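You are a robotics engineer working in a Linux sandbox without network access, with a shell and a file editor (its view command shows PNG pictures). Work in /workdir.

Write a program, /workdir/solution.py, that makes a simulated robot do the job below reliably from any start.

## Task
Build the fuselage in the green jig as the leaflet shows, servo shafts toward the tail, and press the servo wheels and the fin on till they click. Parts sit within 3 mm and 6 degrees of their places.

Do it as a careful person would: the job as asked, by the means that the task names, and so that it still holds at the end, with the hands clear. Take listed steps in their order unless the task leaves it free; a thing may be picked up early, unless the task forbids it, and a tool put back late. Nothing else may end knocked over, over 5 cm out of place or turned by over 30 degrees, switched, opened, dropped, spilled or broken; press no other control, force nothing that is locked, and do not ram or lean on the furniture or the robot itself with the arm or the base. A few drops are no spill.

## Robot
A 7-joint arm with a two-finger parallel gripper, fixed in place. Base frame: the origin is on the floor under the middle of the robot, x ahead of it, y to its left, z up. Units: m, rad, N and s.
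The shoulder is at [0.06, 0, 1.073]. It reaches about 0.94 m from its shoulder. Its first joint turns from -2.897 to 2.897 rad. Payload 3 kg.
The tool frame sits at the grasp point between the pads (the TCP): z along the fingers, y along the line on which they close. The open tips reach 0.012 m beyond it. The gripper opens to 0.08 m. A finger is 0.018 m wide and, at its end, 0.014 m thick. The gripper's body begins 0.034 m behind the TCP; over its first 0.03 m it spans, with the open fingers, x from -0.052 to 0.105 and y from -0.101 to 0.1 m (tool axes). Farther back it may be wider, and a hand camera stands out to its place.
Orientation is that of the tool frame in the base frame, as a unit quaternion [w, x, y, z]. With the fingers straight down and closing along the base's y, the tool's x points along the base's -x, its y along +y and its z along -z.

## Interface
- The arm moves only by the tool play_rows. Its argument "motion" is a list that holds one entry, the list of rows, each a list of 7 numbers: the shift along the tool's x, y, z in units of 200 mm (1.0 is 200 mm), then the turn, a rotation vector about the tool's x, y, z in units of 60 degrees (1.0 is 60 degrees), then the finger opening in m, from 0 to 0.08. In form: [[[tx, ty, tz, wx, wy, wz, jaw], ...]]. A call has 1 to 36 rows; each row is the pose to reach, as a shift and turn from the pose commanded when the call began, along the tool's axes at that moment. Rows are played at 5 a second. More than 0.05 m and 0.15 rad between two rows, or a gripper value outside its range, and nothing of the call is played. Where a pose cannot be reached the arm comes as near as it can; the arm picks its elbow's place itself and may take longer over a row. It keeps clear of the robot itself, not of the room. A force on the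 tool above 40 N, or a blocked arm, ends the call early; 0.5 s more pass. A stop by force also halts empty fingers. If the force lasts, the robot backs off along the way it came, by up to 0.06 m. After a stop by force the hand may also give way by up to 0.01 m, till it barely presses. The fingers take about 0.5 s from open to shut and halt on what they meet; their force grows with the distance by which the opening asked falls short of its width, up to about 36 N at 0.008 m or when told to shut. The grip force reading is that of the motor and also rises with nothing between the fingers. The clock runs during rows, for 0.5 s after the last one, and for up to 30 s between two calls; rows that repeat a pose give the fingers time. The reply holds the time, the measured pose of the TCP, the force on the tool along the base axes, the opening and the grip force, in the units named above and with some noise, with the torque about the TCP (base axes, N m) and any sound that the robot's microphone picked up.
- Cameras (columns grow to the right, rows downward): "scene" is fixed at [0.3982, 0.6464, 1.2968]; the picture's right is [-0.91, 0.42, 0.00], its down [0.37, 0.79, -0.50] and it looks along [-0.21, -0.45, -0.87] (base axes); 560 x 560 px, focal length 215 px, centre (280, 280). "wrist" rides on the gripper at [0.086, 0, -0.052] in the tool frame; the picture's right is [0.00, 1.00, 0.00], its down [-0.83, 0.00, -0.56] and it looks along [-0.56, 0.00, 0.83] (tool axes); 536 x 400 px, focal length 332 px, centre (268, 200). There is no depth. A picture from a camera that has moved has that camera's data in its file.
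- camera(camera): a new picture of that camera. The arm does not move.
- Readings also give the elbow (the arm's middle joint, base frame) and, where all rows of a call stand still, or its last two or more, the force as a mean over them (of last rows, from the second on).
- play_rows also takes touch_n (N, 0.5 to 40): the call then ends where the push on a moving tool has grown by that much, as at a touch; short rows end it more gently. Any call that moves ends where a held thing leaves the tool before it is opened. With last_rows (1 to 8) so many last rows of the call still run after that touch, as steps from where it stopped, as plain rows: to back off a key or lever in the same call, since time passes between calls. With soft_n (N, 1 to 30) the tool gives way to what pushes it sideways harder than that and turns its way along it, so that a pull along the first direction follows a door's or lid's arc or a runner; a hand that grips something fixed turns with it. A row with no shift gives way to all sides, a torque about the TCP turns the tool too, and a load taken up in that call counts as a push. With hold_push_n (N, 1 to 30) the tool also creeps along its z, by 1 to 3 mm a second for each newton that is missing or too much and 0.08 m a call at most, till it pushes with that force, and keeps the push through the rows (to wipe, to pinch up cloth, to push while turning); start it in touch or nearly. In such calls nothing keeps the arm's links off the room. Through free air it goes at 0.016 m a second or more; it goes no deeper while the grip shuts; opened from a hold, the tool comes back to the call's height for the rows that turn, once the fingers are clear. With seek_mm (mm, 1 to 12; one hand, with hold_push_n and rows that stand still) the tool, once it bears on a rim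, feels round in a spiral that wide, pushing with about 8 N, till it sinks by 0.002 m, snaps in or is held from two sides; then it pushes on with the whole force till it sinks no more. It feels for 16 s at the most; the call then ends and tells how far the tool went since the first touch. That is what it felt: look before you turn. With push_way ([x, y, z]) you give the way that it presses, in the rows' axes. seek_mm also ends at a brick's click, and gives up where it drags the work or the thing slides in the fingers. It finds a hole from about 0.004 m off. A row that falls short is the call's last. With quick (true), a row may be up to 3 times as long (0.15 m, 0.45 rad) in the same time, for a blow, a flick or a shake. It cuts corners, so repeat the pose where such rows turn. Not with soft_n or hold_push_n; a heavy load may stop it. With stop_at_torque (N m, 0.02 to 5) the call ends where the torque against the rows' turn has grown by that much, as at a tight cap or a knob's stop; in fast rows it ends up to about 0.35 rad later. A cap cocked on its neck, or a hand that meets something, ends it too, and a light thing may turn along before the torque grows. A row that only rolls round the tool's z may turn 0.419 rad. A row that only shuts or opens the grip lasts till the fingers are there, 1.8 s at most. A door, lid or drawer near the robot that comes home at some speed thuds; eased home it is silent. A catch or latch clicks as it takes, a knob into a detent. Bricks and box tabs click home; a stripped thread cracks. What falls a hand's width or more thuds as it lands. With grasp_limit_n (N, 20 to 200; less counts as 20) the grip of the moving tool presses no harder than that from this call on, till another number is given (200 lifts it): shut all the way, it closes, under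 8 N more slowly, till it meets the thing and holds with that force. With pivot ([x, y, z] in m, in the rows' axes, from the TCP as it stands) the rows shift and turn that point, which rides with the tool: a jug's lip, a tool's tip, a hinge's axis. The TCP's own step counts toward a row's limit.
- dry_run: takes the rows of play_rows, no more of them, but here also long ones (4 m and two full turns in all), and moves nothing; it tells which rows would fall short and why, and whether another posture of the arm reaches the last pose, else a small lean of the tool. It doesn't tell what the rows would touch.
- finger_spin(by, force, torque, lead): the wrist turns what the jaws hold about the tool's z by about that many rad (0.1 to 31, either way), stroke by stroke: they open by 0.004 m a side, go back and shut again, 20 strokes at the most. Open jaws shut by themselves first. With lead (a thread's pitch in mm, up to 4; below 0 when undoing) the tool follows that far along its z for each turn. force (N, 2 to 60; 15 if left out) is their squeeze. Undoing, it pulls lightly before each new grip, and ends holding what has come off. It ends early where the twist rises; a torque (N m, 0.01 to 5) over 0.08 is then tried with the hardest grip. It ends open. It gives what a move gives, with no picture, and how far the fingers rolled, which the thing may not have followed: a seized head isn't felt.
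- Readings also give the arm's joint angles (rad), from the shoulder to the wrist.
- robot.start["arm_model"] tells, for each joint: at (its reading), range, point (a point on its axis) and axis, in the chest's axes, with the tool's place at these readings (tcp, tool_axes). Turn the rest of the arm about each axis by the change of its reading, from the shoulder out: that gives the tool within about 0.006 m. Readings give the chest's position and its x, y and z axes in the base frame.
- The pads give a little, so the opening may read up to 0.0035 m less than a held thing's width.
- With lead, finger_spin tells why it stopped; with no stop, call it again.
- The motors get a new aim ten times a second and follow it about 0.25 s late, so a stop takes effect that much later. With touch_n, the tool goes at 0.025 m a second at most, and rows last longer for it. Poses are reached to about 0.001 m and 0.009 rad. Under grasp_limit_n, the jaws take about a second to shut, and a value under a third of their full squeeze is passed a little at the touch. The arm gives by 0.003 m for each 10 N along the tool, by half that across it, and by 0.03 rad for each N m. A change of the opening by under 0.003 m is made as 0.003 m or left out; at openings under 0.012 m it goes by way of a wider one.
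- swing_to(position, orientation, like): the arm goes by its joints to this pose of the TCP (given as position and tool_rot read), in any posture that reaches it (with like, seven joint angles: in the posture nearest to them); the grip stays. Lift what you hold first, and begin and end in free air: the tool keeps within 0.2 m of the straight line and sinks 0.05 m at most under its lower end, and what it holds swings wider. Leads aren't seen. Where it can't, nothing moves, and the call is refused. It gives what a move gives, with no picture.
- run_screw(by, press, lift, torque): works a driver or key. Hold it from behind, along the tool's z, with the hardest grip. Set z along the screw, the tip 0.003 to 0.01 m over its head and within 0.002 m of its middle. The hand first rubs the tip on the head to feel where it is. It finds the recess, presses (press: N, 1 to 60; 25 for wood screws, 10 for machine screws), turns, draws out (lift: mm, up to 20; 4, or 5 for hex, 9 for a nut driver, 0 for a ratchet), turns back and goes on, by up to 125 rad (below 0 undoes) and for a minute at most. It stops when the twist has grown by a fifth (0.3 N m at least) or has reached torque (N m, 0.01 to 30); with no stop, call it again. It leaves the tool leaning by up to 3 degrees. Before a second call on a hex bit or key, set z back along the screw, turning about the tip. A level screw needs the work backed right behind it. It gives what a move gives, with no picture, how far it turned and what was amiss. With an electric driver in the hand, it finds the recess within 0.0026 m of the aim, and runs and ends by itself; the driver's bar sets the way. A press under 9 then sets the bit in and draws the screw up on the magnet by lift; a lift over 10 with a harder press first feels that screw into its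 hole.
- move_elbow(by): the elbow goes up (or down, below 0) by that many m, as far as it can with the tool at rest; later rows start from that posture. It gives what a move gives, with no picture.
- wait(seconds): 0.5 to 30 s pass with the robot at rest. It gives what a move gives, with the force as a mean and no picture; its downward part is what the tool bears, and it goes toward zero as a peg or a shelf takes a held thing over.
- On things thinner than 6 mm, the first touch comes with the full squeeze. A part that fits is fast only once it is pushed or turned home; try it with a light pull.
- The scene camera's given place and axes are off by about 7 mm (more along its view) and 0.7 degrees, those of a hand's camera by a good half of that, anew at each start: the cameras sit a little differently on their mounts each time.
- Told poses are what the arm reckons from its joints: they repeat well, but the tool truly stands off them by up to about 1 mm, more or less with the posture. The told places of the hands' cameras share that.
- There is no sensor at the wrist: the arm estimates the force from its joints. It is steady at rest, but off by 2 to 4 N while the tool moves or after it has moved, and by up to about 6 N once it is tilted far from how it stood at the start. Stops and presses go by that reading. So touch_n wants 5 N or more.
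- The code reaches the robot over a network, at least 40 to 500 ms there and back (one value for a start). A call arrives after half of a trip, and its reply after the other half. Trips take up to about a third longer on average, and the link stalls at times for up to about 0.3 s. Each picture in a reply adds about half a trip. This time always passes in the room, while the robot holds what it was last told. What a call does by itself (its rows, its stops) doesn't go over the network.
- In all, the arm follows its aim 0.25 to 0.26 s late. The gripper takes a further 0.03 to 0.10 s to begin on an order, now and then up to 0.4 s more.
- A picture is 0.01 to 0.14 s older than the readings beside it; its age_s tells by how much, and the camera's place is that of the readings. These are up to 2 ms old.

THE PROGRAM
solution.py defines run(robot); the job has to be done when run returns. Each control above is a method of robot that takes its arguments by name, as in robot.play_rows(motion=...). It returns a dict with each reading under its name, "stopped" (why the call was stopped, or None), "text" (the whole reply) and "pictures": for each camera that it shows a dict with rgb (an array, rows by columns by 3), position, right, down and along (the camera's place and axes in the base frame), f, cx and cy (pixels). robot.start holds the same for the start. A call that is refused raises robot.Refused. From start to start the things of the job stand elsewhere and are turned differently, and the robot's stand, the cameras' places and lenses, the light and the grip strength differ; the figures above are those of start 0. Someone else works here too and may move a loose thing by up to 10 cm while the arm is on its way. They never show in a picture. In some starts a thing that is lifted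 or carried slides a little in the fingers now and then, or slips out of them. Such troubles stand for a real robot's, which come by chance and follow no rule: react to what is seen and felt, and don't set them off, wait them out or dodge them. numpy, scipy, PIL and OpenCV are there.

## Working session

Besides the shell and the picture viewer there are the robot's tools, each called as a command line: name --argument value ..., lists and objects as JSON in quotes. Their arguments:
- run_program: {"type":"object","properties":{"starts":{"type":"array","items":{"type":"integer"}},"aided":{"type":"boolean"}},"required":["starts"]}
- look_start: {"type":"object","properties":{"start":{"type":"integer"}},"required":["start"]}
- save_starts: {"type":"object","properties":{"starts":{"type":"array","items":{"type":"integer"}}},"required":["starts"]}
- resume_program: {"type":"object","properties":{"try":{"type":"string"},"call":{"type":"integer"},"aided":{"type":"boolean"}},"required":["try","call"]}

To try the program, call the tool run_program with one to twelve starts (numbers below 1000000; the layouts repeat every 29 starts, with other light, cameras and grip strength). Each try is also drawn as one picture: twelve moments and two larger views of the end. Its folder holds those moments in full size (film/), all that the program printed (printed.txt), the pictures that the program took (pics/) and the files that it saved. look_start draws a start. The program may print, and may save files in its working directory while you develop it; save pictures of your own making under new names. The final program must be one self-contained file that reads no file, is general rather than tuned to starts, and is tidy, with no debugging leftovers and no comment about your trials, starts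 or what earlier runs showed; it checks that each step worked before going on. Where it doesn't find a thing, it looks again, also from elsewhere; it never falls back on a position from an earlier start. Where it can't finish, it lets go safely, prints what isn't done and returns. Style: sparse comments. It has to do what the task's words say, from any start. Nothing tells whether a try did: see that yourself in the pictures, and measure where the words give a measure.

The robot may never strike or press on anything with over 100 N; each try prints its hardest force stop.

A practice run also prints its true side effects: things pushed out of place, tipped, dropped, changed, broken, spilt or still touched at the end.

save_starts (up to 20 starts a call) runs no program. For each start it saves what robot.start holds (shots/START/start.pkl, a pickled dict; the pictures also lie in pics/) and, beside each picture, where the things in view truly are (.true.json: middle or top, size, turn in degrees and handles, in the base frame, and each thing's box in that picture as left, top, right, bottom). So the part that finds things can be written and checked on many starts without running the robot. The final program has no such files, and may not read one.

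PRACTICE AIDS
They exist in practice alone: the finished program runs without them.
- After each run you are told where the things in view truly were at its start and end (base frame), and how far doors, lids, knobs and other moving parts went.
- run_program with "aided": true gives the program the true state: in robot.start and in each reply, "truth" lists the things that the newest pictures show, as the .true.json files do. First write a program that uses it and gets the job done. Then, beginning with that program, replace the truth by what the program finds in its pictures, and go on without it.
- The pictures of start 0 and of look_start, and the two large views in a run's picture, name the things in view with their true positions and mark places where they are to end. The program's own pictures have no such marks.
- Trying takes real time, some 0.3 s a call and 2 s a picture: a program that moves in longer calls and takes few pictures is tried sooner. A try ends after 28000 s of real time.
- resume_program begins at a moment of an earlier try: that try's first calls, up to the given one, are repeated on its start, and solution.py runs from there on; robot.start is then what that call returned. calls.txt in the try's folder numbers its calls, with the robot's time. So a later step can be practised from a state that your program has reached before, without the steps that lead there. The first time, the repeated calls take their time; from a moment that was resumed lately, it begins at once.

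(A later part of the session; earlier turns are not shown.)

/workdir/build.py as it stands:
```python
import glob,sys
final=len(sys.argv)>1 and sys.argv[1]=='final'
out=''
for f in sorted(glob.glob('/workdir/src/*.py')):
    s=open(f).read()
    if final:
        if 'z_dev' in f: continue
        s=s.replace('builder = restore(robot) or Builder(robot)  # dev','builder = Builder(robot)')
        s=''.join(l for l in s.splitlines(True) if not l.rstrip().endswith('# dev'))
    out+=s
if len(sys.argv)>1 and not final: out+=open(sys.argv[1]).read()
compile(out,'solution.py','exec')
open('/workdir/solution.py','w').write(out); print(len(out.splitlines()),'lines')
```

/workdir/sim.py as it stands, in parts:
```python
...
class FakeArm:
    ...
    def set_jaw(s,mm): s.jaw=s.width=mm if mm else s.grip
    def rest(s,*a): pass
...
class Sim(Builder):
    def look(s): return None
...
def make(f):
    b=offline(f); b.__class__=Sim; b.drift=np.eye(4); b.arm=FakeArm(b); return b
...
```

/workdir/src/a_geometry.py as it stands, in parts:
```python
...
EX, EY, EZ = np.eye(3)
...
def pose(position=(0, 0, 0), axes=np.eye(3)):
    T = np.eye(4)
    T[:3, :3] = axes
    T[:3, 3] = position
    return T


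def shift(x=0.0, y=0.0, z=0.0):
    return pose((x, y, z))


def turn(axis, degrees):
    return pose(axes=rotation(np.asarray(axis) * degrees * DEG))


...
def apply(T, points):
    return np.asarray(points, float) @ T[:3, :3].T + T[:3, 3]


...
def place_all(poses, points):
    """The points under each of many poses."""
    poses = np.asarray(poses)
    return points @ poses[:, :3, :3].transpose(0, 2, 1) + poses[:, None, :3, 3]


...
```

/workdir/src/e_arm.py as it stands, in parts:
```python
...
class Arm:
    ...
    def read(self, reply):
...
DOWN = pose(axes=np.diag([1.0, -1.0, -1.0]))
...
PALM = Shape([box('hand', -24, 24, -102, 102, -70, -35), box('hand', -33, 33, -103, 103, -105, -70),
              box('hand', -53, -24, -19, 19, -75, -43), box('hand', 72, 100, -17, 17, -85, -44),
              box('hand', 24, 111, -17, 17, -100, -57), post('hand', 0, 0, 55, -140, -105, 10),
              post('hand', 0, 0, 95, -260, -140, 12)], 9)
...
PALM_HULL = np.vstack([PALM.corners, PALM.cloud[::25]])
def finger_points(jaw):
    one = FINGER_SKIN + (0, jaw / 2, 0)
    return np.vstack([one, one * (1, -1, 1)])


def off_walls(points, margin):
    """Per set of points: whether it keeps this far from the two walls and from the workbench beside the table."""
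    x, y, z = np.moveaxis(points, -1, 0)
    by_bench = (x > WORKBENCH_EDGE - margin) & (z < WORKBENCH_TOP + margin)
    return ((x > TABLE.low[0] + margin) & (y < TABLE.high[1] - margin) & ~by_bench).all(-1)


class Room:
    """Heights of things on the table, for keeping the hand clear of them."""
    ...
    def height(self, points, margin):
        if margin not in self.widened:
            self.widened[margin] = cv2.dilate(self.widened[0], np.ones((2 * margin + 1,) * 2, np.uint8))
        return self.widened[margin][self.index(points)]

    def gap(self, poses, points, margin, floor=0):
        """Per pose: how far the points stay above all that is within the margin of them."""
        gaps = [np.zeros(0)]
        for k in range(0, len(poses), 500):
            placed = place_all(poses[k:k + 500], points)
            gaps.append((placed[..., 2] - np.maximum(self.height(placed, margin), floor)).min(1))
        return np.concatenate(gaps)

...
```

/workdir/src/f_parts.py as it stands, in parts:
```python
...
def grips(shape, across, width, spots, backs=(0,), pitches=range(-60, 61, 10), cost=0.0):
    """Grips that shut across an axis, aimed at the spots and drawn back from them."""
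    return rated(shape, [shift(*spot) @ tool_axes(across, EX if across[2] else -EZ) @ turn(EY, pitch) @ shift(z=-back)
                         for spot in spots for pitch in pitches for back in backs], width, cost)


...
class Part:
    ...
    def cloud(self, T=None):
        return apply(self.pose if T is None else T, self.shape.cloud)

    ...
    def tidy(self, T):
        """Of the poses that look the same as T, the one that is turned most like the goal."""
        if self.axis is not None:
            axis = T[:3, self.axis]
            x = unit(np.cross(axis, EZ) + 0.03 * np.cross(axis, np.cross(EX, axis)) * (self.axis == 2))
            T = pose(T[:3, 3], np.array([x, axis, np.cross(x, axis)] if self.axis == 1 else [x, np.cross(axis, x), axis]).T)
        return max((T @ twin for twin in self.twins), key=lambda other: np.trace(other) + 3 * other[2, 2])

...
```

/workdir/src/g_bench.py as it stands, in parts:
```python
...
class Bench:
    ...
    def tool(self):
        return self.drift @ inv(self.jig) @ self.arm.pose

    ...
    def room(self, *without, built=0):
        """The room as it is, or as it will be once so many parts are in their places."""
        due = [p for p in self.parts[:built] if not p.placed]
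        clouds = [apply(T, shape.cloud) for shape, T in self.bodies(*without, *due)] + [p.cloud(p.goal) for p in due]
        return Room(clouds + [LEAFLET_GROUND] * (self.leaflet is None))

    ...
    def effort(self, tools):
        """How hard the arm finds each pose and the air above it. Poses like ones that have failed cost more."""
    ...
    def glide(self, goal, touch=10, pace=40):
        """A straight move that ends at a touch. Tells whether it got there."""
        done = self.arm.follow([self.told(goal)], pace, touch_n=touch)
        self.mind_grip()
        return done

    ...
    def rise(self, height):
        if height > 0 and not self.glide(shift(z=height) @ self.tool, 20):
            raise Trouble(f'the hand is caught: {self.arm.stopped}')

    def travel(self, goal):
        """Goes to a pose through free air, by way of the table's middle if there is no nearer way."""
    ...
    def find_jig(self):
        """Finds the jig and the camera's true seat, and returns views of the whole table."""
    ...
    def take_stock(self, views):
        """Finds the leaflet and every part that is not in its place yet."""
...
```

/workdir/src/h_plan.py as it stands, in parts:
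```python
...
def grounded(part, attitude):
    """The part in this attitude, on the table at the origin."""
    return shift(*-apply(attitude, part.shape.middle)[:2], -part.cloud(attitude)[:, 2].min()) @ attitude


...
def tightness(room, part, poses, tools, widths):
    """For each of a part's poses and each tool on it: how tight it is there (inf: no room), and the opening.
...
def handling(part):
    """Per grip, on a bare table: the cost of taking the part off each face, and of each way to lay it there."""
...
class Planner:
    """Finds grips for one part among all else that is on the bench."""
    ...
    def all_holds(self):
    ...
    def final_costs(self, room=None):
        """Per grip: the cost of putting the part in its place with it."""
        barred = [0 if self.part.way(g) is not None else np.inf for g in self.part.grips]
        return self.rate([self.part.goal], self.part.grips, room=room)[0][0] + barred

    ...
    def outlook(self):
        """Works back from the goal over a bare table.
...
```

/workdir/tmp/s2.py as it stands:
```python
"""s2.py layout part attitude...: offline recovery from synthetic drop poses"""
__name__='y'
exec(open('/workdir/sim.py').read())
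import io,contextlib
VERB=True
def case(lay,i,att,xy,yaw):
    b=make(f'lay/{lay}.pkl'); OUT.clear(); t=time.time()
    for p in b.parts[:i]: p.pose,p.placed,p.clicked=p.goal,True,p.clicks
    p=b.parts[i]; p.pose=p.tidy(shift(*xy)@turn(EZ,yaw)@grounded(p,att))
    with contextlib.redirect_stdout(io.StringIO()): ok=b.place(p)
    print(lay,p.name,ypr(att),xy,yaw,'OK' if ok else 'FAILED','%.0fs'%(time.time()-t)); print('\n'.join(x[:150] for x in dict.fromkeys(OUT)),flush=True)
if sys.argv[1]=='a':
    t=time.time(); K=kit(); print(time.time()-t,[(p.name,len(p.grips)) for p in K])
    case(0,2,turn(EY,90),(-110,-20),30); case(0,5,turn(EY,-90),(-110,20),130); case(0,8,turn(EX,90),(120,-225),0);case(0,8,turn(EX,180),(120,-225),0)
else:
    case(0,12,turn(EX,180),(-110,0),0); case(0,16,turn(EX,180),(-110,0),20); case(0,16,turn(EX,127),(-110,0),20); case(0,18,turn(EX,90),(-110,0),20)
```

```bash
cd /workdir && cat > tmp/s3.py <<'EOF'
import sys; sys.argv=['x','none']
exec(open('/workdir/tmp/s2.py').read().split("if sys.argv[1]")[0])
np.set_printoptions(suppress=True,precision=1,linewidth=200)
def probe(lay,i,att,xy,yaw):
    b=make(f'lay/{lay}.pkl')
    for p in b.parts[:i]: p.pose,p.placed,p.clicked=p.goal,True,p.clicks
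    p=b.parts[i]; p.pose=p.tidy(shift(*xy)@turn(EZ,yaw)@grounded(p,att))
    pl=Planner(b,p); H=pl.all_holds(); lay_,ahead=pl.outlook(); tk,ly=handling(p)
    tools=np.array([g.tool for g in p.grips]); w=np.array([g.width for g in p.grips])
    bare=np.min([tightness(Room([np.zeros((1,3))]),p,(p.pose@tw)[None],tools,w)[0][0] for tw in p.twins],0)
    print(p.name,'centre',p.shape.centre,'holds',len(H),'bare',np.isfinite(bare).sum(),'bare&ahead',np.isfinite(bare+ahead).sum(),'final',np.isfinite(pl.final_costs(pl.later)).sum(),'taking',[np.isfinite(t).sum() for t in tk],'taking&ahead',[np.isfinite(t+ahead).sum() for t in tk])
    print('  layings',[(k,round(pr*13),int(np.isfinite(c).sum())) for T,k,pr,c in ly])
    print('  bare pitches',sorted({(p.grips[k].width,round(math.degrees(math.acos(-(p.pose@tools[k])[2,2]))*np.sign((p.pose@tools[k])[2,0]))) for k in np.flatnonzero(np.isfinite(bare))}))
probe(0,2,turn(EY,90),(-90,-20),30)
probe(0,12,turn(EX,180),(-90,0),0); probe(0,16,turn(EX,180),(-90,0),20); probe(0,18,turn(EX,90),(-90,0),20)
EOF
export OMP_NUM_THREADS=1 PYTHONWARNINGS=ignore; timeout 500 python3 tmp/s3.py 2>&1 | sed 's/np.int64(\([0-9]*\))/\1/g'
```

```text
firewall centre [ 0.  0. 28.] holds 0 bare 132 bare&ahead 0 final 54 taking [132, 132] taking&ahead [0, 0]
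  layings [(0, 0, 66), (0, 8, 40), (0, 15, 26), (0, 25, 25), (0, 35, 13), (0, 50, 28), (0, 60, 48), (0, 68, 66), (0, 8, 51), (0, 15, 50), (0, 25, 46), (0, 35, 39), (0, 50, 36), (0, 60, 59), (0, 68, 57), (0, 8, 40), (0, 15, 26), (0, 25, 25), (0, 35, 13), (0, 50, 28), (0, 60, 48), (0, 68, 66), (0, 8, 58), (0, 15, 61), (0, 25, 57), (0, 35, 53), (0, 50, 62), (0, 60, 220), (0, 68, 268), (1, 0, 66), (1, 8, 40), (1, 15, 26), (1, 25, 25), (1, 35, 13), (1, 50, 28), (1, 60, 48), (1, 68, 66), (1, 8, 58), (1, 15, 61), (1, 25, 57), (1, 35, 53), (1, 50, 62), (1, 60, 220), (1, 68, 268), (1, 8, 40), (1, 15, 26), (1, 25, 25), (1, 35, 13), (1, 50, 28), (1, 60, 48), (1, 68, 66), (1, 8, 51), (1, 15, 50), (1, 25, 46), (1, 35, 39), (1, 50, 36), (1, 60, 59), (1, 68, 57)]
  bare pitches [(36, -180), (36, -165), (36, -150), (36, -30), (36, -15), (36, 0), (36, 15), (36, 30), (36, 150), (36, 165), (36, 180), (np.float64(43.0), -165), (np.float64(43.0), -15), (np.float64(43.0), 0), (np.float64(43.0), 15), (np.float64(43.0), 165), (np.float64(43.0), 180), (58.4, -175), (58.4, -170), (58.4, -165), (58.4, -160), (58.4, -155), (58.4, -150), (58.4, -145), (58.4, -140), (58.4, -135), (58.4, -130), (58.4, -30), (58.4, -25), (58.4, -20), (58.4, -15), (58.4, -10), (58.4, -5), (58.4, 5), (58.4, 10), (58.4, 15), (58.4, 20), (58.4, 25), (58.4, 30), (58.4, 35), (58.4, 40), (58.4, 45), (58.4, 50), (58.4, 150), (58.4, 155), (58.4, 160), (58.4, 165), (58.4, 170), (58.4, 175)]
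servo wheel centre [-0.  -0.   6.3] holds 408 bare 408 bare&ahead 0 final 397 taking [156, 416, 432] taking&ahead [156, 312, 128]
  layings [(0, 0, 156), (0, 8, 79), (0, 15, 48), (0, 25, 40), (0, 8, 79), (0, 15, 48), (0, 25, 40), (0, 8, 79), (0, 15, 48), (0, 25, 40), (0, 8, 79), (0, 15, 48), (0, 25, 40), (1, 0, 34), (1, 8, 42), (1, 15, 42), (1, 25, 43), (1, 35, 41), (1, 8, 10), (1, 15, 18), (1, 25, 22), (1, 35, 8), (1, 50, 40), (1, 60, 16), (1, 68, 6), (1, 8, 10), (1, 15, 18), (1, 25, 22), (1, 35, 8), (1, 50, 40), (1, 60, 16), (1, 68, 6), (2, 0, 36), (2, 8, 35)]
  bare pitches [(21, -30), (21, -25), (21, -20), (21, -15), (21, -10), (21, -5), (21, 0), (21, 5), (21, 10), (21, 15), (21, 20), (21, 25), (21, 30), (21, 35), (21, 40), (21, 45), (21, 50)]
hatch centre [ 3.  -0.   5.4] holds 37 bare 150 bare&ahead 0 final 162 taking [326] taking&ahead [326]
  layings [(0, 0, 326), (0, 8, 272), (0, 15, 248), (0, 25, 216), (0, 35, 38), (0, 50, 0), (0, 60, 0), (0, 68, 0), (0, 8, 383), (0, 15, 389), (0, 25, 361), (0, 35, 331), (0, 50, 280), (0, 60, 238), (0, 68, 203), (0, 8, 272), (0, 15, 248), (0, 25, 216), (0, 35, 38), (0, 50, 0), (0, 60, 0), (0, 68, 0), (0, 8, 392), (0, 15, 384), (0, 25, 358), (0, 35, 329), (0, 50, 289), (0, 60, 245), (0, 68, 211)]
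  bare pitches [(65, -30), (65, -20), (65, -10), (65, 0), (65, 10), (65, 20), (65, 30), (65, 40), (65, 50), (72, -20), (72, -10), (72, 0), (72, 10), (72, 20)]
fin centre [ 6.  -0.  26.7] holds 4 bare 27 bare&ahead 0 final 48 taking [52, 27, 26] taking&ahead [52, 0, 0]
  layings [(0, 0, 52), (0, 8, 52), (0, 8, 52), (0, 15, 52), (0, 25, 50), (0, 8, 52), (0, 8, 52), (0, 15, 52), (0, 25, 52), (0, 35, 44), (1, 0, 27), (1, 8, 27), (1, 15, 25), (1, 25, 26), (1, 35, 20), (1, 50, 11), (1, 60, 4), (1, 68, 8), (1, 8, 0), (1, 15, 0), (1, 25, 0), (1, 35, 0), (1, 50, 0), (1, 60, 0), (1, 68, 0), (1, 8, 29), (1, 15, 27), (1, 25, 21), (1, 35, 15), (1, 50, 5), (1, 60, 1), (1, 68, 52), (1, 8, 0), (1, 15, 0), (1, 25, 0), (1, 35, 0), (1, 50, 0), (1, 60, 0), (1, 68, 0), (2, 0, 26), (2, 8, 28), (2, 15, 24), (2, 25, 18), (2, 35, 12), (2, 50, 2), (2, 60, 0), (2, 68, 52), (2, 8, 0), (2, 15, 0), (2, 25, 0), (2, 35, 0), (2, 50, 0), (2, 60, 0), (2, 68, 0), (2, 8, 26), (2, 15, 24), (2, 25, 26), (2, 35, 20), (2, 50, 11), (2, 60, 4), (2, 68, 8), (2, 8, 0), (2, 15, 0), (2, 25, 0), (2, 35, 0), (2, 50, 0), (2, 60, 0), (2, 68, 0)]
  bare pitches [(48, -30), (48, -25), (48, -20), (48, -15), (48, -10), (48, -5), (48, 5), (48, 10), (48, 15), (48, 20), (48, 25), (48, 30), (48, 35), (48, 40)]
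```

```bash
cd /workdir && cat > tmp/p.py <<'EOF'
def dev_build(b):
    b.take_stock(b.find_jig()); room=b.room(); b.arm.set_jaw(0)
    for pitch in (-40,-48,-56,-62,56,62,68,75):
        R=DOWN@turn(EY,pitch); low=apply(R,PALM.cloud)[:,2].min()
        tools=np.array([shift(x,y,-low)@turn(EZ,a)@R for x in range(-60,680,20) for y in range(-230,330,20) for a in range(0,360,30)])
        pts=np.vstack([PALM.cloud[::3],finger_points(0)[::5]]); z=apply(R,pts)[:,2]-low; lowpts=pts[z<14]
        P=place_all(tools,lowpts[::3]); ok=(P[...,0].min(1)>-200)&(P[...,0].max(1)<690)&(P[...,1].min(1)>-245)&(P[...,1].max(1)<440)
        tools=tools[ok]; tools=tools[room.gap(tools,lowpts[::3]*1,10)>-0.5]
        tools=tools[room.gap(shift(z=-14)@tools,pts[z>=14],6)>-0.5]; tools=tools[off_walls(place_all(tools,PALM_HULL),20)]
        tools=tools[room.height(place_all(tools,lowpts),8).max(1)==0]
        e=b.effort(tools); T=tools[e.argmin()]
        try:
            b.travel(shift(z=25)@T); b.look(); b.glide(shift(z=5)@T); hit=not b.glide(shift(z=-22)@T,5,1.5)
            b.arm.rest()
            print(pitch,'camera down' if T[2,0]<0 else 'dummy down','model %.1f'%-low,'touch',hit,'z %.1f'%b.tool[2,3],'lean %.1f'%math.degrees(math.acos(-b.tool[2,2])),b.arm.force,b.arm.robot.wait(seconds=0.5)['moment'],T[:3,3].round(),round(e.min(),1))
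            b.rise(30)
        except Trouble as t: print(pitch,t)
    return True
EOF
python3 build.py tmp/p.py
```

```text
2546 lines
```

run_program --starts '[82]'

```text
start 82: the program crashed; ended at 171 s after 89 calls; force stops 0; side effects: none; picture: runs/028_start82/film.png
truly, at the start (base frame, m): forked former middle [0.327, 0.677, 0.781], turned 45.0 degrees; firewall middle [0.406, 0.598, 0.772], turned 45.0 degrees; low former middle [0.486, 0.519, 0.768], turned 45.0 degrees; window former middle [0.565, 0.439, 0.781], turned 45.0 degrees; nose hatch middle [0.736, 0.401, 0.754], turned -146.0 degrees; wing dowel middle [0.468, 0.217, 0.759], turned 45.0 degrees; wing dowel middle [0.497, 0.245, 0.759], turned 45.0 degrees; fuselage side middle [0.206, 0.369, 0.779], turned -45.0 degrees; fuselage side middle [0.248, 0.357, 0.777], turned -46.0 degrees; tail boom middle [0.212, 0.612, 0.766], turned 105.0 degrees; tailplane middle [0.437, 0.157, 0.754], turned 48.0 degrees; micro servo middle [0.74, 0.136, 0.76], turned 110.0 degrees; micro servo middle [0.644, 0.158, 0.76], turned 158.0 degrees; small battery middle [0.556, 0.156, 0.758], turned 92.0 degrees; receiver middle [0.557, 0.006, 0.753], turned -74.0 degrees; servo plate middle [0.838, 0.339, 0.741], turned -85.0 degrees
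truly, at the end (base frame, m): forked former middle [0.327, 0.677, 0.781], turned 45.0 degrees; firewall middle [0.406, 0.598, 0.772], turned 45.0 degrees; low former middle [0.486, 0.519, 0.768], turned 45.0 degrees; window former middle [0.565, 0.439, 0.781], turned 45.0 degrees; nose hatch middle [0.736, 0.401, 0.754], turned -146.0 degrees; wing dowel middle [0.468, 0.217, 0.759], turned 45.0 degrees; wing dowel middle [0.497, 0.245, 0.759], turned 45.0 degrees; fuselage side middle [0.206, 0.369, 0.779], turned -45.0 degrees; fuselage side middle [0.248, 0.357, 0.777], turned -46.0 degrees; tail boom middle [0.212, 0.612, 0.766], turned 105.0 degrees; tailplane middle [0.437, 0.157, 0.754], turned 48.0 degrees; micro servo middle [0.74, 0.136, 0.76], turned 110.0 degrees; micro servo middle [0.644, 0.158, 0.76], turned 158.0 degrees; small battery middle [0.556, 0.156, 0.758], turned 92.0 degrees; receiver middle [0.557, 0.006, 0.753], turned -74.0 degrees; servo plate middle [0.838, 0.339, 0.741], turned -85.0 degrees
-40 camera down model 30.6 touch True z 23.4 lean 39.8 [-1.  -1.3  3. ] [0.19, -0.46, 0.0] [-60. -70.  31.] 0.0
-48 camera down model 44.9 touch True z 38.0 lean 48.0 [-0.9 -0.1  0.8] [-0.22, -0.03, -0.12] [ -60. -190.   45.] 0.0
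-56 camera down model 60.1 touch True z 51.6 lean 55.9 [0.6 1.7 1.7] [-0.08, -0.3, 0.16] [ -60. -230.   60.] 0.0
-62 camera down model 71.2 touch True z 63.6 lean 61.8 [1.4 2.  2.1] [-0.02, -0.13, 0.0] [ -60. -230.   71.] 0.0
56 no free way for the arm
62 no free way for the arm
Traceback (most recent call last):
  File "solution.py", line 2433, in run
    if dev_build(builder): return  # dev
       ~~~~~~~~~^^^^^^^^^
  File "solution.py", line 2539, in dev_build
    e=b.effort(tools); T=tools[e.argmin()]
                               ~~~~~~~~^^
ValueError: attempt to get argmin of an empty sequence
```

```bash
cd /workdir && python3 build.py && wc -l src/*.py solution.py
```

```text
2528 lines
   246 src/a_geometry.py
   120 src/b_models.py
   154 src/c_edges.py
   335 src/c_search.py
   100 src/d_jig.py
   230 src/e_arm.py
   189 src/f_parts.py
   334 src/g_bench.py
   232 src/h_plan.py
   501 src/i_build.py
    87 src/z_dev.py
  2528 solution.py
  5056 total
```

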